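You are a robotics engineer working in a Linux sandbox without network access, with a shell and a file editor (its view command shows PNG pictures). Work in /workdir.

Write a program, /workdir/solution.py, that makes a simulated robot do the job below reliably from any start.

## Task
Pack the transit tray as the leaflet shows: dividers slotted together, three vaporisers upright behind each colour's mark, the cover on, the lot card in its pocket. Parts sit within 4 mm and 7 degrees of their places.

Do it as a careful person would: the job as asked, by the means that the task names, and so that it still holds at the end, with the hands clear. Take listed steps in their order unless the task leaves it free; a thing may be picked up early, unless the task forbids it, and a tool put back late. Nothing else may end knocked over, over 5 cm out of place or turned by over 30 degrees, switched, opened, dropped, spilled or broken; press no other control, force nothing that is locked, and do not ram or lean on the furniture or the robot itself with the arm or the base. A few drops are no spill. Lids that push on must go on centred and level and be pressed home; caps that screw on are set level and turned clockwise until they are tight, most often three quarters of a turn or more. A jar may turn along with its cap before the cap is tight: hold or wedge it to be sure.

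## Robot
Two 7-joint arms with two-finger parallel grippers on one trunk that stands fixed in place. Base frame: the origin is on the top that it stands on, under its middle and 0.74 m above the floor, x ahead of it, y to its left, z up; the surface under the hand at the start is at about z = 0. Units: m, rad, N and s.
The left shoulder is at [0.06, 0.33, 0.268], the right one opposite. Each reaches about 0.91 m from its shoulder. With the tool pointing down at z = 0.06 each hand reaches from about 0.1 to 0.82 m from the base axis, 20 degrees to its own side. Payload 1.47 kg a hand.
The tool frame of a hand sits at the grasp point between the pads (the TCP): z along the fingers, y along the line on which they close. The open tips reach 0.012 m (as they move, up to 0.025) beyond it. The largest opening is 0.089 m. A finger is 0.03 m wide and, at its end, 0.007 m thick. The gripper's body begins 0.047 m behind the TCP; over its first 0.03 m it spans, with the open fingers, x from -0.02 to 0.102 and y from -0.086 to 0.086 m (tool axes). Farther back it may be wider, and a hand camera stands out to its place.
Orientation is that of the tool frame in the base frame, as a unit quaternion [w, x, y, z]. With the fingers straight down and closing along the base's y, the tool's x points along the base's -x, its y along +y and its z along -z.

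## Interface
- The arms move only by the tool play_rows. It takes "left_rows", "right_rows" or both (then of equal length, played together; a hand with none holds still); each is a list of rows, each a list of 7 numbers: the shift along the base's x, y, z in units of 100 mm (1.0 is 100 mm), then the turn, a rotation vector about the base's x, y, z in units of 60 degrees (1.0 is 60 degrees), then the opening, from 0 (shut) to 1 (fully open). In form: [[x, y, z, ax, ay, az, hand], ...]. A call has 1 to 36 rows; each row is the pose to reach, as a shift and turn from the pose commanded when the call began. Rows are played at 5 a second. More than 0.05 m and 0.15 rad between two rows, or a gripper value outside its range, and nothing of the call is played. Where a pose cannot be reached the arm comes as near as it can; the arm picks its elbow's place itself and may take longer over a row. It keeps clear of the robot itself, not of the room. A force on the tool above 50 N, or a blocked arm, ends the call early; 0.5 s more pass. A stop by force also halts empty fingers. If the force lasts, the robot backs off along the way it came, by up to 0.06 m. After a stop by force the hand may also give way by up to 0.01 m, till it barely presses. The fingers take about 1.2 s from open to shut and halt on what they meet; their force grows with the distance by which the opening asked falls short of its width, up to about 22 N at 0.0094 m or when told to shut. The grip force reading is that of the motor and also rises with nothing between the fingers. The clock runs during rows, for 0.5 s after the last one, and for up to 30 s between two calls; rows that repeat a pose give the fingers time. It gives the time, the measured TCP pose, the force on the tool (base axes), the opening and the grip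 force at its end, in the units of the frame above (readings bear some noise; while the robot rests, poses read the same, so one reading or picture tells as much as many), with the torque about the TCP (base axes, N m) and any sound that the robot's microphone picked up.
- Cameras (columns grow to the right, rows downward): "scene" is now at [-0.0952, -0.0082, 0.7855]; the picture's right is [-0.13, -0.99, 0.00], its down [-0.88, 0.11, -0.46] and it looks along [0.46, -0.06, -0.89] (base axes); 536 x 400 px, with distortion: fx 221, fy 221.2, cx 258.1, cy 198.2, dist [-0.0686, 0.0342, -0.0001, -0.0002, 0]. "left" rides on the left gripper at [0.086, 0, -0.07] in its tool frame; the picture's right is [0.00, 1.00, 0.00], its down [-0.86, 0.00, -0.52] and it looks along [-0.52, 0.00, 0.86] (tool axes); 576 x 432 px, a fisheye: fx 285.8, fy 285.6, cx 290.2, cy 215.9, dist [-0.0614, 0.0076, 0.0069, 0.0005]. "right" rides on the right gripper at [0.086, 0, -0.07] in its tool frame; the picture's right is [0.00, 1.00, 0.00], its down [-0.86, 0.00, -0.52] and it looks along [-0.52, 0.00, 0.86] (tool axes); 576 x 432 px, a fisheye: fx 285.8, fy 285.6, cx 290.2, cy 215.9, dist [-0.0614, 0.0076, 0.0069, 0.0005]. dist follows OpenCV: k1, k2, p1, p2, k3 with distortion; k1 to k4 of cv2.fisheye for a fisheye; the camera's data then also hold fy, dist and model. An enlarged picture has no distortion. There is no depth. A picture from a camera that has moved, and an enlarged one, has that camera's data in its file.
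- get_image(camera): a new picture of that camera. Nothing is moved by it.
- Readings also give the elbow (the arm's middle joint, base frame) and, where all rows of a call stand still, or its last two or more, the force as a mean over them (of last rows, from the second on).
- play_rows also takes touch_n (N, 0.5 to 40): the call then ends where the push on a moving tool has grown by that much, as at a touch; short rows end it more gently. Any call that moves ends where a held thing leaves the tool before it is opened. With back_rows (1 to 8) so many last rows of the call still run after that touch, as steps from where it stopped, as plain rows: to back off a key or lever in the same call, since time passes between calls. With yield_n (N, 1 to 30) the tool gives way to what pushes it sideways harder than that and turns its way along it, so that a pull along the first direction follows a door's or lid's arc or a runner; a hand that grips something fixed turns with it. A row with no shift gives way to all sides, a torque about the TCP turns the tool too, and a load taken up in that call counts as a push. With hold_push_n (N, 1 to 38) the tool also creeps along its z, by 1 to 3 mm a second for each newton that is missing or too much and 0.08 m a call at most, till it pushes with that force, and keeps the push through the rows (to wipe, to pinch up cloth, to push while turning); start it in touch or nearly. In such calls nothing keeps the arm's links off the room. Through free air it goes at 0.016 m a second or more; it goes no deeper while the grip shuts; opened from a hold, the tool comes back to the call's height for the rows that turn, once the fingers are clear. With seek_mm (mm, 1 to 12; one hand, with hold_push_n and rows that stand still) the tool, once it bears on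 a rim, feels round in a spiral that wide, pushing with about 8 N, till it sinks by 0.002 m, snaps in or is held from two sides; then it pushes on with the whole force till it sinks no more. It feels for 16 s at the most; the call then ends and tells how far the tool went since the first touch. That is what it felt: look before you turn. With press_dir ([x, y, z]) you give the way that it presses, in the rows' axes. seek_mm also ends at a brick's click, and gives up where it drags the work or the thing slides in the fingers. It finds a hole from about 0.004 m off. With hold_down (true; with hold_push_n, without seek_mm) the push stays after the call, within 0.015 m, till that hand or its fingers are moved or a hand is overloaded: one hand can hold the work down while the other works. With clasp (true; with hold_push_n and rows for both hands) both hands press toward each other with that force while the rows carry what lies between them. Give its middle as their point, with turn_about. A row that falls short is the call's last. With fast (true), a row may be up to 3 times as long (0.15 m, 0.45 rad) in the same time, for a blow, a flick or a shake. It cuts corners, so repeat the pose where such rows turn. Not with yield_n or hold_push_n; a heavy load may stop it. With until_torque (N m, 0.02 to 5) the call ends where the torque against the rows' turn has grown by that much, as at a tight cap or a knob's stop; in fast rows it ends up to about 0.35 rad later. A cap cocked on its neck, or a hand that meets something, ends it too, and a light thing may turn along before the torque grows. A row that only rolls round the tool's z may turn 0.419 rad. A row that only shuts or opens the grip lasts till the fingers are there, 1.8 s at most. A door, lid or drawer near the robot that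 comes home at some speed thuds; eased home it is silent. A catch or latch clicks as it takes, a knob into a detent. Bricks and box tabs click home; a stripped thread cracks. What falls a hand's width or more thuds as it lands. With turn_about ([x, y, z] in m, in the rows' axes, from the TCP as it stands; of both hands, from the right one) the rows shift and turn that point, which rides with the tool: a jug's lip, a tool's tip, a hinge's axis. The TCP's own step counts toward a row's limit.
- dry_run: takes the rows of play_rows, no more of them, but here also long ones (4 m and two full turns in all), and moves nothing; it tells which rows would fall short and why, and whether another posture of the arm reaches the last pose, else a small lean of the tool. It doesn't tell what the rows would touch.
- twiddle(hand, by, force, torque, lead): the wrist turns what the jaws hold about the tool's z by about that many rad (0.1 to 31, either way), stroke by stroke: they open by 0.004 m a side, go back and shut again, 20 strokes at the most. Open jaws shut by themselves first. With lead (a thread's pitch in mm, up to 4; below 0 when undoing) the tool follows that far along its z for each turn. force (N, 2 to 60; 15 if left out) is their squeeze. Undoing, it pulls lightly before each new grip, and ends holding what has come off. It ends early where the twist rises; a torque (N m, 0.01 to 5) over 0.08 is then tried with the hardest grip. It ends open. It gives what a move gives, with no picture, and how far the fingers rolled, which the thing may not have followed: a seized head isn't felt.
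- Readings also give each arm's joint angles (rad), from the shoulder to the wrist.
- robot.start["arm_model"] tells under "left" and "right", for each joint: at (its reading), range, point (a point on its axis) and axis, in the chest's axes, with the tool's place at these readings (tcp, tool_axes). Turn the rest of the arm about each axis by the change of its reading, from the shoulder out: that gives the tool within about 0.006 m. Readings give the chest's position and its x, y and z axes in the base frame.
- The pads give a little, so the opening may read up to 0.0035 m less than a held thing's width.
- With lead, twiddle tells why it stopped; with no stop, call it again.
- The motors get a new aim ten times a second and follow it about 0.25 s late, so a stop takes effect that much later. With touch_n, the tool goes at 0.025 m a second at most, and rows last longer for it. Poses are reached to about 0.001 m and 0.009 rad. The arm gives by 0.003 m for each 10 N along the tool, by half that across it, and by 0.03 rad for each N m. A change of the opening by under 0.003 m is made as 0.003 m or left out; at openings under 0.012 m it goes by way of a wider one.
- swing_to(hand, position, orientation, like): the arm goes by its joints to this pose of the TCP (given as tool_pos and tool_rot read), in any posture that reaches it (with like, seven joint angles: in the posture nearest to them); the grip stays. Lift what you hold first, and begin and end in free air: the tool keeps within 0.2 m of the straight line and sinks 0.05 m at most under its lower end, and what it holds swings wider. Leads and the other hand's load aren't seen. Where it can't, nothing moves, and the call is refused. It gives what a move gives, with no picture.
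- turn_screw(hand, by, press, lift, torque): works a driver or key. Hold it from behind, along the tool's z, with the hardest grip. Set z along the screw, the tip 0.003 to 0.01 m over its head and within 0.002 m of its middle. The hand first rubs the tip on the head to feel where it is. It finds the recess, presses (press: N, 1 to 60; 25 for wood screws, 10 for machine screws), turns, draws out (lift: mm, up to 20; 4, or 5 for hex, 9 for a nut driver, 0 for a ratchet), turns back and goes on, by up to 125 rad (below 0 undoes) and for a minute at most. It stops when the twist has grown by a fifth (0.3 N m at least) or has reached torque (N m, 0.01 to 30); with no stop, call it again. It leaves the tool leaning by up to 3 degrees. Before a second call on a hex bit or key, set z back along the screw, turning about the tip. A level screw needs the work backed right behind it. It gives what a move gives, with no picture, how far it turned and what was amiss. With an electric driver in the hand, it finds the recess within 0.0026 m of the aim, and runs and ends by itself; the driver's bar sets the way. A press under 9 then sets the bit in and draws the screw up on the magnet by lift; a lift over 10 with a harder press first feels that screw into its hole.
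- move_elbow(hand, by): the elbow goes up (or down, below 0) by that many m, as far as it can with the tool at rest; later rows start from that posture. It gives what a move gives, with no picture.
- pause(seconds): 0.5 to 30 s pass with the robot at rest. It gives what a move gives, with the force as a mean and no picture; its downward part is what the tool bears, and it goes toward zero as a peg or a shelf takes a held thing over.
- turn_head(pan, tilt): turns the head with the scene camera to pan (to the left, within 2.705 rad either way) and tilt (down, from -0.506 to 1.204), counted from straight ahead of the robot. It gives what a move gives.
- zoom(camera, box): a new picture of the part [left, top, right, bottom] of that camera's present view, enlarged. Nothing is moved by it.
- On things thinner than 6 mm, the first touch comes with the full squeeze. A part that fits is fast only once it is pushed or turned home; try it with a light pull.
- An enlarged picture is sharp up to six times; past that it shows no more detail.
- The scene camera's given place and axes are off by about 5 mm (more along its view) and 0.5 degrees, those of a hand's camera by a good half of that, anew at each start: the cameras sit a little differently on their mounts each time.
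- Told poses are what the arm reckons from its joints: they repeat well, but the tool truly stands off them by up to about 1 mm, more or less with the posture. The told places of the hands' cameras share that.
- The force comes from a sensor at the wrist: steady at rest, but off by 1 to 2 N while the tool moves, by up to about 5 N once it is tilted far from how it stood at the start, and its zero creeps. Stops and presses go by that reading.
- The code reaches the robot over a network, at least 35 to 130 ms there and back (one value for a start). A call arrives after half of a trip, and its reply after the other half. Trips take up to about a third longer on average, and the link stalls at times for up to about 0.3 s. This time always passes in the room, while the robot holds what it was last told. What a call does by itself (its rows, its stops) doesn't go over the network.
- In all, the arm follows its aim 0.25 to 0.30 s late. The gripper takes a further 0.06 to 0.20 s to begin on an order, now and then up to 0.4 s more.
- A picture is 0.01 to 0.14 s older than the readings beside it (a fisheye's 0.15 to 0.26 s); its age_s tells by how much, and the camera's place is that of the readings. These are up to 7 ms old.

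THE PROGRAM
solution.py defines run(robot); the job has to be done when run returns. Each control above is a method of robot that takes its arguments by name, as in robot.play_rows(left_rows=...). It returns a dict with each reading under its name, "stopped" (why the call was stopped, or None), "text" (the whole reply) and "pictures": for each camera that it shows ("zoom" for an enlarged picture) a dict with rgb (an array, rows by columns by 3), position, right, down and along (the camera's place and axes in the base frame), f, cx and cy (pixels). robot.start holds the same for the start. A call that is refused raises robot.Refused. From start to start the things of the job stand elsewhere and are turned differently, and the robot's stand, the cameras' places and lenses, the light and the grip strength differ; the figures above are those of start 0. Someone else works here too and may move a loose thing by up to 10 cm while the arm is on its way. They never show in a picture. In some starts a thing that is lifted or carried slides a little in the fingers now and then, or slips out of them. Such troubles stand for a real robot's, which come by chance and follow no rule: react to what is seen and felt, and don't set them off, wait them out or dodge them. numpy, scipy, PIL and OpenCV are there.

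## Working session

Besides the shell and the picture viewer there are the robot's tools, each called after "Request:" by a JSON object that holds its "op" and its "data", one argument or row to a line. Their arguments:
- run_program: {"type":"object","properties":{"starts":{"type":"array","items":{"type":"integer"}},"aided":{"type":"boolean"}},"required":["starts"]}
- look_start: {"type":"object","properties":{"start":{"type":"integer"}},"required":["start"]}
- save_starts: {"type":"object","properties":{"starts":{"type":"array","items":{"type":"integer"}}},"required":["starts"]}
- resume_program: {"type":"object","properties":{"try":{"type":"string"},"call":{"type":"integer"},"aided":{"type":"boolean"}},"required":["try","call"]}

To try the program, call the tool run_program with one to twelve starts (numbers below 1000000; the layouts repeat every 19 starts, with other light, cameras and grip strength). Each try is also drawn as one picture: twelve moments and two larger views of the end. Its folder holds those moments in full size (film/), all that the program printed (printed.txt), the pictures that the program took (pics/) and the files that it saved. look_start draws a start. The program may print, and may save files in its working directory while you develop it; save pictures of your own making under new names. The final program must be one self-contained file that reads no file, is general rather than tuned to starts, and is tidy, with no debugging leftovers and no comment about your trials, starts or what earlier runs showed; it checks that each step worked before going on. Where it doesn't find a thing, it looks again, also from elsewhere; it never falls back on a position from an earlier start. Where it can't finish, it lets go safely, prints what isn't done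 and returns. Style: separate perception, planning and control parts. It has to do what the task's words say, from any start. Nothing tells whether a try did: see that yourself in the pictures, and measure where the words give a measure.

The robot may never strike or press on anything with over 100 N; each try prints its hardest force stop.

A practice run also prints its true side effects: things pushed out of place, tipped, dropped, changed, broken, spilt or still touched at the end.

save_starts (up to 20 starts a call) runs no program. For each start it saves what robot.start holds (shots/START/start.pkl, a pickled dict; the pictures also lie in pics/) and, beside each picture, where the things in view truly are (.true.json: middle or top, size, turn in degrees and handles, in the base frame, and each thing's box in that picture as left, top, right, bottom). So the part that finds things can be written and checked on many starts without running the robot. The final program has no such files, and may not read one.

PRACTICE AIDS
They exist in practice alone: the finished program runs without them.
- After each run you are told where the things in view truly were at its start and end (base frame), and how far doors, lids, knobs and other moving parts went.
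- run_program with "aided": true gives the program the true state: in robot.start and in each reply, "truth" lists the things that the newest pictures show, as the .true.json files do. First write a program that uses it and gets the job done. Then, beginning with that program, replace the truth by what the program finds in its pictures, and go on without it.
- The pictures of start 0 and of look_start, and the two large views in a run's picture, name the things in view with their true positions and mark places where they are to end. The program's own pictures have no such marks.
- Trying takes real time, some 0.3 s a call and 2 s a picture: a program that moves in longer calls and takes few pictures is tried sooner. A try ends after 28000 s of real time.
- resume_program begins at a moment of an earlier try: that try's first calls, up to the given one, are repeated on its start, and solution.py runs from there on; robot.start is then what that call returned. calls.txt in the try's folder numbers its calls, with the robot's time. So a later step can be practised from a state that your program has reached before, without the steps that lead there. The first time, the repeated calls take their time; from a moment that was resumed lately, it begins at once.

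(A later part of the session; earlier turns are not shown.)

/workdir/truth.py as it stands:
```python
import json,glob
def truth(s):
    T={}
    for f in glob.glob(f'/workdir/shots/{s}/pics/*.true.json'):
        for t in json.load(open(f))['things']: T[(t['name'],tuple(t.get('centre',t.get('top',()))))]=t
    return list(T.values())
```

```bash
cd /workdir && ls && ls src runs && cat src/a_head.py src/b_shapes.py
```

```text
core.py
dev.py
explore1.py
fitlib.py
k1.py
k2.py
lib0.py
m1.py
m2.py
m3.py
m4.py
m5.py
m6.py
m7.py
m8.py
mont.py
pics
runs
shots
showlog.py
solution.py
src
start0
t1.py
t2.py
t3.py
t4.py
traypar.pkl
truth.py
v
runs:
002_start1
003_start0
004_start0
005_start0
006_start0
006_start1
006_start13
006_start14
006_start15
006_start16
006_start17
006_start3
006_start4
006_start5
006_start6
006_start9
007_start15

src:
a_head.py
b_shapes.py
c_see.py
"""Packs the transit tray: dividers, vaporisers, cover and lot card.

Lengths are in millimetres and angles in radians; poses are 4 x 4 matrices in
the robot's base frame. The frame of a part sits in the middle of its
underside, with x along its long side and z up. The frame of the tray has x
towards the card pocket; its colour marks are on the -y wall.
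"""
import itertools
from collections import namedtuple
from dataclasses import dataclass

import cv2
import numpy as np
from scipy.spatial.transform import Rotation


# =============================================================================
# Geometry
# =============================================================================

def shift(x=0.0, y=0.0, z=0.0):
    pose = np.eye(4)
    pose[:3, 3] = x, y, z
    return pose


def turn(x=0.0, y=0.0, z=0.0):
    """The pose that turns by a rotation vector."""
    pose = np.eye(4)
    pose[:3, :3] = cv2.Rodrigues(np.array([x, y, z], float))[0]
    return pose


def nudge(twist):
    """The pose for a shift (three numbers) and a rotation vector (three more)."""
    return shift(*twist[:3]) @ turn(*twist[3:])


def on_table(x, y, yaw, z=0.0):
    return shift(x, y, z) @ turn(z=yaw)


def inverse(pose):
    return np.linalg.inv(pose)


def moved(pose, points):
    return np.asarray(points, float) @ pose[:3, :3].T + pose[:3, 3]


def heading(pose):
    return np.arctan2(pose[1, 0], pose[0, 0])


def wrap(angle):
    return (angle + np.pi) % (2 * np.pi) - np.pi


def rotation_between(start, end):
    """The rotation vector, in base axes, that turns one pose into another."""
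    return Rotation.from_matrix(end[:3, :3] @ start[:3, :3].T).as_rotvec()


def distance(a, b):
    return np.linalg.norm(a[:3, 3] - b[:3, 3])


def ramp(value, low, high):
    return np.clip((value - low) / (high - low), 0.0, 1.0)


class Box(namedtuple("Box", "pose low high")):
    """A solid block between two corners in the frame of a pose."""

    def at(self, pose):
        return Box(pose @ self.pose, self.low, self.high)

    def lattice(self, count=2):
        axes = [np.linspace(a, b, count) for a, b in zip(self.low, self.high)]
        return moved(self.pose, list(itertools.product(*axes)))

    def gap(self, points):
        """The distance of each point from the block, negative inside it."""
        local = moved(inverse(self.pose), points)
        beyond = np.maximum(self.low - local, local - self.high)
        return np.linalg.norm(np.maximum(beyond, 0), axis=1) + np.minimum(beyond.max(1), 0)

    def hides(self, points, eye):
        back = inverse(self.pose)
        local = moved(back, points)
        ray = moved(back, eye) - local
        ray[ray == 0] = 1e-9
        first, second = (self.low - local) / ray, (self.high - local) / ray
        enter, leave = np.minimum(first, second).max(1), np.maximum(first, second).min(1)
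        return (enter < leave) & (leave > 0) & (enter < 1)


def block(x, y, z):
    """A Box from three ranges; a single number stands for a range about zero."""
    ranges = np.array([(-r, r) if np.isscalar(r) else r for r in (x, y, z)], float)
    return Box(np.eye(4), ranges[:, 0], ranges[:, 1])


def hidden(points, eye, boxes):
    out = np.zeros(len(points), bool)
    for box in boxes:
        out |= box.hides(points, eye)
    return out


# =============================================================================
# The things of the job and the hand
# =============================================================================

PITCH_X, PITCH_Y = 42.6, 28.6           # of the tray's cells
FLOOR, LEDGE, RIM = 3.5, 23.4, 37.8     # heights of the tray
POCKET_X, POCKET_TOP = 103.5, 21.6
RACK_FLOOR, RACK_PITCH = 3.9, 24.0
COLOURS = ("pink", "orange", "white", "teal")

FINGERTIP = 24.7                        # beyond the TCP, at narrow openings
FULL_OPENING = 88.8
POINT_DOWN = turn(x=np.pi)              # tool z down, hand camera towards +x
CAMERA_MOUNT = shift(86.0, 0.0, -70.0) @ turn(y=-0.5439) @ turn(z=np.pi / 2)


class Shape:
    """The edges of a rigid thing as sample points, and the blocks that fill it."""

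    def __init__(self):
        self.points, self.tangents, self.facing = (np.zeros((0, 3)) for _ in range(3))
        self.columns, self.solids = [], []

    def add(self, points, tangents, facing):
        self.points = np.vstack([self.points, points])
        self.tangents = np.vstack([self.tangents, np.broadcast_to(tangents, points.shape)])
        self.facing = np.vstack([self.facing, np.broadcast_to(facing, points.shape)])

    def line(self, start, end, step=4.0, facing=(0, 0, 0)):
        """A straight edge; with facing, it shows only from that side."""
        start, span = np.array(start, float), np.subtract(end, start)
        count = max(1, round(np.linalg.norm(span) / step))
        self.add(start + np.outer((np.arange(count) + 0.5) / count, span),
                 span / np.linalg.norm(span), facing)

    def frame(self, x, y, z, corner, step=4.0):
        """The four straight sides of a level rectangle."""
        (x0, x1), (y0, y1) = x, y
        for side in (y0, y1):
            self.line((x0 + corner, side, z), (x1 - corner, side, z), step)
        for side in (x0, x1):
            self.line((side, y0 + corner, z), (side, y1 - corner, z), step / 2)

    def ring(self, a, b, radius, z, slope, step=1.5):
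        """A level rounded rectangle under a face whose normal rises by slope."""
        points, normals = rounded_outline(a, b, radius, step)
        self.add(np.c_[points, np.full(len(points), z)],
                 np.c_[-normals[:, 1], normals[:, 0], np.zeros(len(points))],
                 np.c_[normals * np.cos(slope), np.full(len(points), np.sin(slope))])

    def column(self, a, b, radius, z0, z1, step=2.0):
        """An upright rounded prism, whose outline depends on where it is seen from."""
        self.columns.append((rounded_outline(a, b, radius, 0.3)[0], np.arange(z0, z1, step)))

    def include(self, other, pose, every=1):
        spin = pose[:3, :3].T
        self.add(moved(pose, other.points[::every]), other.tangents[::every] @ spin,
                 other.facing[::every] @ spin)
        self.solids += [solid.at(pose) for solid in other.solids]

    def seen_from(self, eye):
        """The edge points that show from a place in the thing's frame, with tangents."""
        shows = ((eye - self.points) * self.facing).sum(1) >= 0
        points, tangents = [self.points[shows]], [self.tangents[shows]]
        for outline, heights in self.columns:
            ray = outline - eye[:2]
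            bearing = np.arctan2(ray[:, 0] * eye[1] - ray[:, 1] * eye[0], -ray @ eye[:2])
            if np.ptp(bearing) < 2.0:
                for limb in outline[[bearing.argmin(), bearing.argmax()]]:
                    points.append(np.c_[np.tile(limb, (len(heights), 1)), heights])
                    tangents.append(np.tile([0.0, 0.0, 1.0], (len(heights), 1)))
        points, tangents = np.vstack(points), np.vstack(tangents)
        ray = eye - points
        ray /= np.linalg.norm(ray, axis=1, keepdims=True)
        shows = ~hidden(points + 0.3 * ray, eye, self.solids) & (abs((ray * tangents).sum(1)) < 0.97)
        return points[shows], tangents[shows]


def rounded_outline(a, b, radius, step):
    """Points round a rounded rectangle and their outward normals."""
    points, normals = [], []
    for quarter, (sx, sy) in enumerate([(1, 1), (-1, 1), (-1, -1), (1, -1)]):
        centre = np.array([sx * (a - radius), sy * (b - radius)])
        count = max(1, round(radius * np.pi / 2 / step))
        for angle in (quarter + (np.arange(count) + 0.5) / count) * np.pi / 2:
            normals.append(np.array([np.cos(angle), np.sin(angle)]))
            points.append(centre + radius * normals[-1])
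        angle = (quarter + 1) * np.pi / 2
        normal = np.array([np.cos(angle), np.sin(angle)])
        length = 2 * ((a, b)[quarter % 2] - radius)
        count = round(length / step)
        for along in (np.arange(count) + 0.5) * length / max(count, 1):
            normals.append(normal)
            points.append(centre + radius * normal + along * np.array([-normal[1], normal[0]]))
    return np.array(points), np.array(normals)


def between_notches(half_length, notches, half_width):
    """The stretches of an edge that its notches leave."""
    ends = [-half_length] + [n + s * half_width for n in notches for s in (-1, 1)] + [half_length]
    return list(zip(ends[::2], ends[1::2]))


def tray_shape():
    shape = Shape()
    x, y, wall = 83.9, 41.6, 7.0
    grooves_x, grooves_y = (-PITCH_X, 0.0, PITCH_X), (-PITCH_Y / 2, PITCH_Y / 2)
    for side in (-1, 1):
        for z in (RIM, FLOOR):
            for a, b in between_notches(x - 1.5, grooves_x, 5.0):
                shape.line((a, side * y, z), (b, side * y, z), 6.0)
            for a, b in between_notches(y - 1.5, grooves_y, 5.0):
                shape.line((side * x, a, z), (side * x, b, z), 3.0)
        for edge in (-1.7, 1.7):
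            for groove in grooves_x:
                shape.line((groove + edge, side * y, 8), (groove + edge, side * y, 34), 6.0)
            for groove in grooves_y:
                shape.line((side * x, groove + edge, 8), (side * x, groove + edge, 34), 6.0)
    shape.frame((-x - wall, x + wall), (-y - wall, y + wall), RIM, 4.0, 6.0)
    for z in (0.0, LEDGE):
        shape.frame((-96.5, 96.5), (-54.2, 54.2), z, 6.0)
    shape.frame((96.5, 110.5), (-36.1, 36.1), POCKET_TOP, 3.0)
    shape.line((110.5, -33, 0), (110.5, 33, 0), 2.0)
    for side in (-1, 1):
        shape.solids += [
            block(sorted((side * (x + 0.3), side * 91.0)), 48.7, (-5, RIM - 0.3)),
            block(91.0, sorted((side * (y + 0.3), side * 48.7)), (-5, RIM - 0.3)),
            block(sorted((side * (x + 0.3), side * 96.2)), 53.9, (-5, LEDGE - 0.3)),
            block(96.2, sorted((side * (y + 0.3), side * 53.9)), (-5, LEDGE - 0.3))]
    shape.solids += [block(90.0, 50.0, (-5, FLOOR - 0.3)),
                     block((96.0, 110.2), 35.8, (-5, POCKET_TOP - 0.3))]
    return shape


def plate_shape(length, thickness, height, slots=()):
    shape = Shape()
    x, y = length / 2, thickness / 2
    for side in (-1, 1):
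        for a, b in between_notches(x - 1.0, slots, 4.0):
            shape.line((a, side * y, height), (b, side * y, height), 3.0)
        shape.line((side * x, -0.8, height), (side * x, 0.8, height), 0.4)
        shape.line((side * (x - 2), -y, 0), (side * 30, -y, 0), facing=(0, -1, 0))
        shape.line((side * (x - 2), y, 0), (side * 30, y, 0), facing=(0, 1, 0))
        for face in (-y, y):
            shape.line((side * x, face, 4), (side * x, face, height - 1), 1.5)
            for slot in slots:
                shape.line((slot + side * 1.7, face, 26), (slot + side * 1.7, face, height - 3),
                           2.5, facing=(0, face, 0))
    shape.solids = [block(x - 0.1, y - 0.1, (0.1, height - 0.1))]
    return shape


def vaporiser_shape():
    shape = Shape()
    up = np.pi / 2
    shape.ring(4.05, 1.45, 1.44, 109.3, up, 0.6)        # the slot in the mouthpiece
    shape.ring(10.0, 4.0, 3.5, 109.3, up)
    shape.ring(11.3, 5.3, 5.0, 97.5, 0.0)
    shape.ring(19.0, 12.0, 9.0, 91.0, 0.8)
    for z in (71.5, 77.0):                              # the band
        shape.ring(19.0, 12.0, 9.0, z, 0.0)
    shape.ring(19.0, 12.0, 9.0, 0.8, 0.0)
    shape.column(19.0, 12.0, 9.0, 6.0, 90.0, 3.0)
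    shape.column(11.3, 5.3, 5.0, 99.0, 107.5, 1.5)
    shape.solids = [block(18.6, 5.0, (0.5, 90.5)), block(12.0, 11.6, (0.5, 90.5)),
                    block(16.1, 9.1, (0.5, 90.5)), block(9.5, 3.8, (90, 109.0))]
    return shape


def cover_shape():
    shape = Shape()
    shape.frame((-95.5, 95.5), (-53.2, 53.2), 95.7, 5.0)
    for side in (-1, 1):
        shape.line((-90, side * 53.2, 0), (90, side * 53.2, 0), facing=(0, side, 0))
        shape.line((side * 95.5, -48, 0), (side * 95.5, 48, 0), facing=(side, 0, 0))
    shape.ring(28.0, 7.5, 6.0, 119.3, np.pi / 2)        # the handle
    shape.ring(28.0, 7.5, 6.0, 95.7, 0.0)
    shape.column(28.0, 7.5, 6.0, 98.0, 117.0)
    shape.solids = [block(26.0, 5.5, (95.7, 119.0))]
    return shape


# half: half the size along x and y; grip_z: the height of the fingertips on
# the part; width: its thickness there.
Kind = namedtuple("Kind", "name shape half height grip_z width")
LONG = Kind("long divider", plate_shape(175.8, 2.6, 46.0, (-PITCH_X, 0.0, PITCH_X)),
            (87.9, 1.3), 46.0, 32.0, 2.6)
SHORT = Kind("short divider", plate_shape(91.2, 2.6, 46.0), (45.6, 1.3), 46.0, 33.0, 2.6)
CARD = Kind("lot card", plate_shape(60.0, 2.4, 52.0), (30.0, 1.2), 52.0, 45.0, 2.4)
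VAPORISER = Kind("vaporiser", vaporiser_shape(), (19.0, 12.0), 109.3, 99.0, 10.6)
COVER = Kind("cover", cover_shape(), (95.5, 53.2), 119.3, 100.0, 15.0)
TRAY = tray_shape()
RACK_ORDER = (LONG, LONG, SHORT, SHORT, SHORT, CARD)


def bulk(kind, margin=0.0):
    """Blocks that enclose a part."""
    x, y = kind.half[0] + margin, kind.half[1] + margin
    if kind is VAPORISER:
        return [block(x, y, (0, 94.0 + margin)), block(11.3 + margin, 5.3 + margin, (90, 109.3 + margin))]
    if kind is COVER:
        return [block(x, y, (0, 95.7 + margin)), block(28 + margin, 7.5 + margin, (90, 119.3 + margin))]
    return [block(x, y, (0, kind.height + margin))]


def hand_blocks(opening):
    """Blocks that enclose the fingers, their links and the palm, in the tool frame."""
    gap = opening / 2
    tip = FINGERTIP - max(0.0, opening - 45.0) * 0.29
    blocks = [block(24.0, 52.0, (-77, -46))]
    for side in (-1, 1):
        blocks += [block(16.5, sorted((side * gap, side * (gap + 7))), (tip - 43, tip + 0.7)),
                   block(11.0, sorted((side * gap, side * (gap + 13.5))), (tip - 43, tip - 7)),
                   block(11.0, sorted((side * (gap - 1), side * (gap + 20))), (-50, tip - 41)),
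                   block(11.0, sorted((side * gap, side * (gap + 50))), (-75, tip - 52))]
    return blocks


WRIST_BLOCKS = [block(40.0, 54.0, (-210, -77)), block((68, 112), 20.0, (-110, -62)),
                block((-59, -30), 22.0, (-123, -78))]
```

```bash
cd /workdir && cat src/c_see.py dev.py t4.py
```

```text
# =============================================================================
# Perception: pictures
# =============================================================================

class Lens:
    """The projection of a picture: a fisheye, or a pinhole for enlarged ones."""

    def __init__(self, picture):
        self.size = np.array(picture["rgb"].shape[1::-1])
        self.focal = np.array([picture["f"], picture.get("fy", picture["f"])])
        self.centre = np.array([picture["cx"], picture["cy"]])
        self.bend = picture["dist"] if picture.get("model") == "fisheye" else None

    def radius(self, angle):
        return angle * np.polyval([*self.bend[::-1], 1.0], angle * angle)

    def project(self, points):
        """The pixels of points given in the camera's frame."""
        if self.bend is None:
            scale = 1.0 / np.maximum(points[..., 2], 1e-3)
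        else:
            off_axis = np.maximum(np.hypot(points[..., 0], points[..., 1]), 1e-9)
            scale = self.radius(np.minimum(np.arctan2(off_axis, points[..., 2]), 1.4)) / off_axis
        return self.centre + self.focal * points[..., :2] * scale[..., None]

    def rays(self, pixels):
        plane = (pixels - self.centre) / self.focal
        if self.bend is None:
            return np.c_[plane, np.ones(len(plane))]
        radius = np.maximum(np.linalg.norm(plane, axis=1), 1e-9)
        angles = np.linspace(0.0, 1.4, 200)
        angle = np.interp(radius, self.radius(angles), angles)
        return np.c_[plane * (np.sin(angle) / radius)[:, None], np.cos(angle)]

    def covers(self, pixels, margin):
        inside = ((pixels > margin) & (pixels < self.size - 1 - margin)).all(-1)
        if self.bend is not None:
            inside &= np.linalg.norm(pixels - self.centre, axis=-1) < self.size[0] / 2 - 6 - margin
        return inside


def sample(image, pixels):
    """An image's values at an array of pixels with two leading axes."""
    return cv2.remap(image, pixels.astype(np.float32), None, cv2.INTER_LINEAR,
                     borderMode=cv2.BORDER_REPLICATE)


def bench_colour(rgb):
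    """The colour of the green bench top in a wide picture, as a white reference."""
    pixels = rgb[:280:3, 60:-60:3].reshape(-1, 3).astype(float) + 1
    red, green, blue = np.log(pixels).T
    bench = (abs(green - red - 0.42) < 0.24) & (abs(green - blue - 0.11) < 0.13) & (pixels[:, 1] > 45)
    return np.median(pixels[bench], axis=0) if bench.sum() > 500 else np.array([85.0, 125.0, 112.0])


class View:
    """A picture of a hand camera, with the pose of the tool that carries it."""

    def __init__(self, picture, tool, opening, mount, bench):
        self.rgb, self.lens = picture["rgb"], Lens(picture)
        self.tool, self.camera = tool, tool @ mount
        self.eye = self.camera[:3, 3]
        self.hand = [b.at(tool) for b in hand_blocks(opening)]
        self.bench = bench
        self.smooth = cv2.GaussianBlur(16 * np.sqrt(self.rgb.astype(np.float32)), (0, 0), 0.8)
        self.cache = {}

    def project(self, points):
        return self.lens.project(moved(inverse(self.camera), points))

    def colour(self, name):
        """For each pixel, how well it matches a named colour (0 to 1)."""
        if not self.cache:
            soft = cv2.GaussianBlur(self.rgb.astype(np.float32), (0, 0), 0.7)
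            self.cache.update(colour_classes(soft, self.bench))
        return self.cache[name]

    def clear(self):
        """For each pixel, 1 where it shows the room and 0 where it shows the hand."""
        width, height = self.lens.size
        pixels = np.stack(np.meshgrid(np.arange(1.5, width, 4), np.arange(1.5, height, 4)), -1)
        flat = pixels.reshape(-1, 2)
        far = moved(self.camera, 500 * self.lens.rays(flat))
        free = self.lens.covers(flat, 1) & ~hidden(far, self.eye, self.hand)
        free = cv2.erode(free.reshape(pixels.shape[:2]).astype(np.float32), np.ones((3, 3)))
        return cv2.resize(free, (width, height))


def colour_classes(rgb, bench):
    tone = np.log((rgb + 8) / (bench + 8)).astype(np.float32)
    light, red, blue = tone[..., 1], tone[..., 0] - tone[..., 1], tone[..., 2] - tone[..., 1]
    grey = ramp(np.hypot(red - 0.34, blue - 0.12), 0.24, 0.12)
    return {"pink": ramp(red, 0.48, 0.7) * ramp(blue, 0.14, 0.27),
            "orange": ramp(red, 0.62, 0.8) * ramp(blue, -0.15, -0.35),
            "teal": ramp(red, -0.15, -0.45) * ramp(blue, 0.45, 0.3) * ramp(blue, -0.15, -0.02),
            "white": grey * ramp(light, -0.35, -0.02),
            "dark": grey * ramp(light, -0.35, -0.6),
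            "blue": ramp(blue, 0.33, 0.52) * ramp(red, 0.4, 0.25),
            "misty": ramp(np.hypot(red - 0.17, blue - 0.16), 0.15, 0.08),
            "brown": ramp(abs(red - 0.57), 0.3, 0.18) * ramp(blue, 0.05, -0.06),
            "yellow": ramp(abs(red - 0.38), 0.3, 0.18) * ramp(blue, -0.15, -0.35)}


# =============================================================================
# Perception: finding things roughly, by colour
# =============================================================================

CELL = 2.5


class Plan:
    """Maps from above of where several views agree on a colour at a height."""

    def __init__(self, views, centre=(320.0, -50.0), reach=(330.0, 680.0)):
        self.views = [(view, view.clear()) for view in views]
        self.x, self.y = (np.arange(c - r, c + r, CELL) for c, r in zip(centre, reach))
        self.lookups = {}

    def lookup(self, z):
        if z not in self.lookups:
            grid = np.stack(np.meshgrid(self.x, self.y, [z], indexing="ij"), -1)[:, :, 0]
            self.lookups[z] = []
            for view, clear in self.views:
                pixels = view.project(grid).astype(np.float32)
                steep = (view.eye[2] - z) / np.linalg.norm(view.eye - grid, axis=-1)
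                weight = (sample(clear, pixels) * steep ** 6).astype(np.float32)
                self.lookups[z].append((view, pixels, weight))
        return self.lookups[z]

    def layer(self, colour, heights):
        total = 0.0
        for z in heights:
            looks = self.lookup(z)
            seen = sum(sample(view.colour(colour), pixels) * weight for view, pixels, weight in looks)
            total = total + seen / (sum(weight for _, _, weight in looks) + 0.01)
        return total / len(heights)

    def match(self, stencils, yaws, count=1, apart=30.0):
        """The best places for stencils, as (score, pose).

        Each stencil is a layer, a weight and a test that tells which points of
        the thing's own frame it covers; the last item is its reach.
        """
        best = np.full((len(self.x), len(self.y)), -9.0, np.float32)
        best_yaw = np.zeros_like(best)
        for yaw in yaws:
            score = 0.0
            for layer, weight, covers, reach in stencils:
                steps = np.arange(-int(reach / CELL), int(reach / CELL) + 1) * CELL
                dx, dy = np.meshgrid(steps, steps, indexing="ij")
                kernel = covers(dx * np.cos(yaw) + dy * np.sin(yaw),
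                                dy * np.cos(yaw) - dx * np.sin(yaw)).astype(np.float32)
                score = score + cv2.filter2D(layer, -1, kernel * (weight / kernel.sum()),
                                             borderType=cv2.BORDER_CONSTANT)
            best_yaw[score > best] = yaw
            best = np.maximum(best, score)
        found = []
        for _ in range(count):
            i, j = np.unravel_index(best.argmax(), best.shape)
            found.append((float(best[i, j]), on_table(self.x[i], self.y[j], best_yaw[i, j])))
            best[np.hypot(*np.meshgrid(self.x - self.x[i], self.y - self.y[j], indexing="ij")) < apart] = -9
        return found


def slab(a, b, x0=0.0, y0=0.0):
    """A stencil's test for a rectangle with half sides a and b."""
    return lambda x, y: ramp(abs(x - x0), a + 1.5, a - 1.5) * ramp(abs(y - y0), b + 1.5, b - 1.5)


def border(a, b, width):
    """A stencil's test for a strip round such a rectangle."""
    return lambda x, y: slab(a + width, b + width)(x, y) - slab(a, b)(x, y)


def spot_tray(plan):
    dark = plan.layer("dark", (8.0, 20.0))
    outline = lambda x, y: border(83, 41, 12)(x, y) + slab(6, 35, 103)(x, y)
    around = lambda x, y: border(100, 58, 10)(x, y) * (1 - slab(10, 40, 105)(x, y))
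    return plan.match([(dark, 1.0, outline, 120), (dark, -0.8, around, 132)],
                      np.radians(np.arange(0, 360, 4)))[0]


def spot_rack(plan, first):
    """The rack, in the frame of its first slot, when it holds the parts from first on."""
    slots = list(enumerate(RACK_ORDER))[first:]
    middle = RACK_PITCH * (first + 5) / 2
    brown, yellow = plan.layer("brown", (36.0, 46.0)), plan.layer("yellow", (36.0, 46.0, 54.0))
    card = slab(30, 2.5, 0, 5 * RACK_PITCH - middle)
    stencils = [(yellow, 0.4 if first < 5 else 1.0, card, 75)]
    if first < 5:
        strips = [slab(kind.half[0], 2.5, 0, k * RACK_PITCH - middle) for k, kind in slots[:-1]]
        ends = [slab(6, 4, side * (kind.half[0] + 10), k * RACK_PITCH - middle)
                for k, kind in slots[:-1] for side in (-1, 1)]
        stencils += [(brown, 1.0, lambda x, y: sum(s(x, y) for s in strips), 110),
                     (brown, -0.6, lambda x, y: sum(s(x, y) for s in ends), 125)]
    else:
        stencils += [(yellow, -1.0, border(33, 8, 8), 48),
                     (plan.layer("dark", (8.0,)), 0.3, slab(22, 55, 0, -62), 122)]
    score, pose = plan.match(stencils, np.radians(np.arange(0, 360, 4)))[0]
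    return score, pose @ shift(y=-middle)


def spot_cover(plan, z=0.0):
    blue, misty = plan.layer("blue", (z + 100.0, z + 116.0)), plan.layer("misty", (z + 95.0,))
    return plan.match([(blue, 1.0, slab(27, 7), 32), (blue, -1.0, border(33, 13, 10), 50),
                       (misty, 0.3, border(80, 38, 12), 108), (misty, -0.2, border(100, 58, 10), 132)],
                      np.radians(np.arange(0, 180, 4)))[0]


def spot_vaporisers(plan, colour, count):
    body = plan.layer(colour, (62.0, 84.0, 93.0))
    top = plan.layer(colour, (104.0,))
    return plan.match([(body, 0.7, slab(17, 10), 24), (top, 0.3, slab(11, 5), 16),
                       (body, -0.7, border(22, 15, 7), 40)],
                      np.radians(np.arange(0, 180, 10)), count)


# =============================================================================
# Perception: placing things exactly, by their edges
# =============================================================================

Fit = namedtuple("Fit", "pose quality")


def edge_maps(view, blur):
    """How clearly each pixel lies on an edge, for eight directions of its normal."""
    dx, dy = (cv2.Sobel(view.smooth, -1, *order, scale=0.25) for order in ((1, 0), (0, 1)))
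    xx, xy, yy = (dx * dx).sum(2), (dx * dy).sum(2), (dy * dy).sum(2)
    maps = []
    for angle in np.arange(8) * np.pi / 8:
        c, s = np.cos(angle), np.sin(angle)
        across = c * c * xx + 2 * c * s * xy + s * s * yy
        strength = np.sqrt(np.maximum(across - 2 * (xx + yy - across), 0))
        maps.append(cv2.GaussianBlur(np.tanh(strength / 14), (0, 0), max(blur, 0.5)))
    return np.array(maps)


def visible_edges(view, shape, to_camera, clutter):
    """A shape's edge points that a view shows, with their pixels, normals and scale."""
    points, tangents = shape.seen_from(inverse(to_camera)[:3, 3])
    seen = moved(to_camera, points)
    pixels = view.lens.project(seen)
    keep = view.lens.covers(pixels, 4) & (seen[:, 2] > 20)
    keep &= ~hidden(moved(view.camera, seen), view.eye, clutter)
    points, tangents, pixels, seen = points[keep], tangents[keep], pixels[keep], seen[keep]
    along = view.lens.project(moved(to_camera, points + 0.1 * tangents)) - pixels
    along /= np.linalg.norm(along, axis=1, keepdims=True) + 1e-12
    scale = view.lens.focal[0] / np.linalg.norm(seen, axis=1)
    return points, pixels, np.c_[-along[:, 1], along[:, 0]], scale


def scan(view, shape, poses, offsets, clutter, step):
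    """The best of some poses, each tried at all offsets (base axes), by edge strength."""
    back = inverse(view.camera)
    offsets = np.asarray(offsets, float)
    best, maps = (-1.0, poses[0]), None
    for pose in poses:
        points, _, normals, scale = visible_edges(view, shape, back @ pose, view.hand + clutter)
        if len(points) < 10:
            continue
        if maps is None:
            maps = edge_maps(view, 0.45 * step * np.median(scale))
        some = slice(None, None, 1 + len(points) // 260)
        bins = np.rint(np.arctan2(normals[some, 1], normals[some, 0]) * 8 / np.pi).astype(int) % 8
        pixels = view.lens.project(moved(back @ pose, points[some]) + (offsets @ back[:3, :3].T)[:, None])
        u, v = np.moveaxis(np.rint(np.clip(pixels, 0, view.lens.size - 1)).astype(int), -1, 0)
        scores = (maps[bins, v, u] * view.lens.covers(pixels, 1)).mean(1)
        if scores.max() > best[0]:
            best = scores.max(), shift(*offsets[scores.argmax()]) @ pose
    return best[1]


def nearest_edges(view, pixels, normals, reach):
    """Each pixel's offset along its normal to the clearest edge within reach, or NaN."""
    steps = np.arange(-np.ceil(reach) - 1, np.ceil(reach) + 1.1, 0.5)
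    line = pixels[:, None] + steps[None, :, None] * normals[:, None]
    along = np.c_[-normals[:, 1], normals[:, 0]][:, None]
    profile = sum(sample(view.smooth, line + k * along) for k in (-2, -1, 0, 1, 2)) / 5
    slope, steps = np.linalg.norm(profile[:, 3:] - profile[:, :-3], axis=2), steps[1:-2] + 0.25
    inner = slope[:, 1:-1]
    peak = (inner >= slope[:, :-2]) & (inner > slope[:, 2:]) & (inner > 1.6)
    merit = peak * np.sqrt(inner) * np.exp(-(steps[1:-1] / reach) ** 2)
    rows, at = np.arange(len(pixels)), merit.argmax(1) + 1
    before, top, after = (slope[rows, at + k] for k in (-1, 0, 1))
    offset = steps[at] + 0.25 * (before - after) / np.minimum(before - 2 * top + after, -1e-6)
    return np.where(merit.max(1) > 0, offset, np.nan), top


def settle(views, shape, to_camera, spread, clutter, reaches=(2.0, 1.4, 1.0, 0.7, 0.6)):
    """Adjusts parameters till a shape's edges lie on those of the pictures.

    to_camera(parameters, view) is the shape's pose in a view's camera frame
    and spread the size that each parameter is expected to have. Returns the
    parameters and, for each view, the share of edge points that agree.
    """
    spread = np.array(spread, float)
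    values = np.zeros(len(spread))
    for reach in reaches:
        matches = []
        for view in views:
            points, pixels, normals, scale = visible_edges(
                view, shape, to_camera(values * spread, view), view.hand + clutter)
            if len(points) < 10:
                return values * spread, [0.0] * len(views)
            offset, slope = nearest_edges(view, pixels, normals, max(1.8, reach * np.median(scale)))
            hit = np.isfinite(offset)
            matches.append((view, points[hit], (pixels + offset[:, None] * normals)[hit], normals[hit],
                            scale[hit], np.tanh(slope[hit] / 8), len(points)))

        def misses(trial):
            return [((view.lens.project(moved(to_camera(trial * spread, view), points)) - target)
                     * normals).sum(1) / scale for view, points, target, normals, scale, _, _ in matches]

        miss = np.concatenate(misses(values))
        slopes = np.column_stack([(np.concatenate(misses(values + 0.01 * unit)) - miss) / 0.01
                                  for unit in np.eye(len(values))])
        clarity = np.concatenate([match[5] for match in matches])
        change = np.zeros(len(values))
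        for _ in range(6):
            weight = clarity / (1 + ((miss + slopes @ change) / (0.35 * reach)) ** 2) / 0.8 ** 2
            change = -np.linalg.solve(slopes.T * weight @ slopes + np.eye(len(values)),
                                      slopes.T * weight @ miss + values)
        values += change
    return values * spread, [((abs(miss) < np.maximum(0.35, 0.7 / match[4])) * match[5]).sum() / match[6]
                             for miss, match in zip(misses(values), matches)]


def fit_standing(view, shape, guess, clutter=(), reach=10.0, swing=0.1, swing_step=0.025):
    """The pose of a thing that stands level, within reach and swing of a guess."""
    clutter, step = list(clutter), max(1.0, reach / 14)
    steps = np.arange(-int(reach / step), int(reach / step) + 1) * step
    yaws = np.arange(-int(swing / swing_step), int(swing / swing_step) + 1) * swing_step
    start = scan(view, shape, [guess @ turn(z=yaw) for yaw in yaws],
                 [(x, y, 0) for x in steps for y in steps], clutter, step)
    values, (quality,) = settle([view], shape, lambda p, v: inverse(v.camera) @ start @ on_table(*p),
                                (5.0, 5.0, 0.1), clutter)
    return Fit(start @ on_table(*values), quality)


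def fit_mount(views, mount, shape, guess, clutter):
    """A camera's mount and a level thing's pose, from views at several turns of the hand."""
    def to_camera(p, view):
        return inverse(view.tool @ mount @ nudge(p[3:])) @ guess @ on_table(*p[:3])

    values, quality = settle(views, shape, to_camera, (9, 9, 0.1, 2, 2, 2, 0.004, 0.004, 0.004),
                             clutter, (4.0, 3.0, 2.0, 1.4, 1.0, 0.7, 0.6))
    return mount @ nudge(values[3:]), Fit(guess @ on_table(*values[:3]), min(quality))


import glob,pickle,sys,time,types,json,os
import numpy as np,cv2,mont
src=''.join(open(f).read() for f in sorted(glob.glob('/workdir/src/[a-y]_*.py')))
open('/workdir/core.py','w').write(src)
from core import *
np.set_printoptions(precision=2,suppress=True,linewidth=200)
def tool_of(pic,pos):
    C=np.eye(4);C[:3,:3]=Rotation.from_matrix(np.c_[pic['right'],pic['down'],pic['along']]).as_matrix()
    T=C@inverse(CAMERA_MOUNT);T[:3,3]=np.array(pos)*1e3;return T
def survey_views(s):
    return [View(p,tool_of(p,st[c+'_tool_pos']),st[c+'_grip_width']*1e3,CAMERA_MOUNT,bench_colour(p['rgb'])) for c,p,st in pickle.load(open(f'/workdir/runs/006_start{s}/log.pkl','rb'))]
def xyt(p): return np.r_[p[:2,3],np.degrees(heading(p))]
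def overlay(view,items,sc=1.0,gain=1.2,text=''):
    im=cv2.resize(np.clip(view.rgb[:,:,::-1]*float(gain),0,255).astype(np.uint8),None,fx=sc,fy=sc,interpolation=cv2.INTER_CUBIC)
    for shape,pose,clutter in items:
        pts,px,nr,scale=visible_edges(view,shape,inverse(view.camera)@pose,view.hand+list(clutter))
        if not len(px): continue
        off,_=nearest_edges(view,px,nr,max(1.8,0.6*np.median(scale)))
        for (u,v),o,s in zip((px+0.5)*sc-0.5,off,scale):
            cv2.circle(im,(int(u*16),int(v*16)),16,(0,255,0) if abs(o)<max(0.7,0.35*s) else (0,0,255),-1,cv2.LINE_AA,4)
    cv2.putText(im,text,(3,14),0,0.5,(0,255,255),1)
    return im
from dev import *
from truth import truth
for s in [0,1,3,4,5,6,9,13,14,15,16,17]:
    t0=time.time();V=survey_views(s);P=Plan(V);T=truth(s)
    sc,p=spot_tray(P);t=[t for t in T if 'tray' in t['name']][0];t1=time.time()
    e=xyt(p@shift(7))-np.r_[np.array(t['centre'][:2])*1e3,t['yaw']];e[2]=(e[2]+180)%360-180
    sr,r=spot_rack(P,0);t=[t for t in T if 'card' in t['name']][0];t2=time.time()
    er=xyt(r@shift(y=120))-np.r_[np.array(t['centre'][:2])*1e3,t['yaw']];er[2]=(er[2]+180)%360-180
    s5,r5=spot_rack(P,5)
    cs,c=spot_cover(P)
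    print(s,'tray %.2f'%sc,e,'rack %.2f'%sr,er,'card %.2f'%s5,xyt(r5@shift(y=120))-xyt(r@shift(y=120)),'cover %.2f'%cs,xyt(c),'t %.1f %.1f'%(t1-t0,t2-t1))
    out=[]
    for col in COLOURS:
        F=spot_vaporisers(P,col,5);tt=np.array([np.r_[np.array(t['centre'][:2])*1e3,t['yaw']] for t in T if col in t['name']])
        o=col[0]+' '+' '.join('%.2f'%a for a,_ in F)
        if len(tt):
            E=np.array([(lambda d:d[np.hypot(d[:,0],d[:,1]).argmin()])(xyt(p)-tt) for _,p in F[:3]]);E[:,2]=(E[:,2]+90)%180-90
            o+=' (%.0fmm %.0fdeg)'%(np.hypot(E[:,0],E[:,1]).max(),abs(E[:,2]).max())
        else: o+=' rL %.0f rR %.0f'%tuple(min(np.hypot(p[0,3]-60,p[1,3]-y) for _,p in F[:3]) for y in(330,-330))
        out.append(o)
    print('    ',' | '.join(out),'%.1f'%(time.time()-t0))
```

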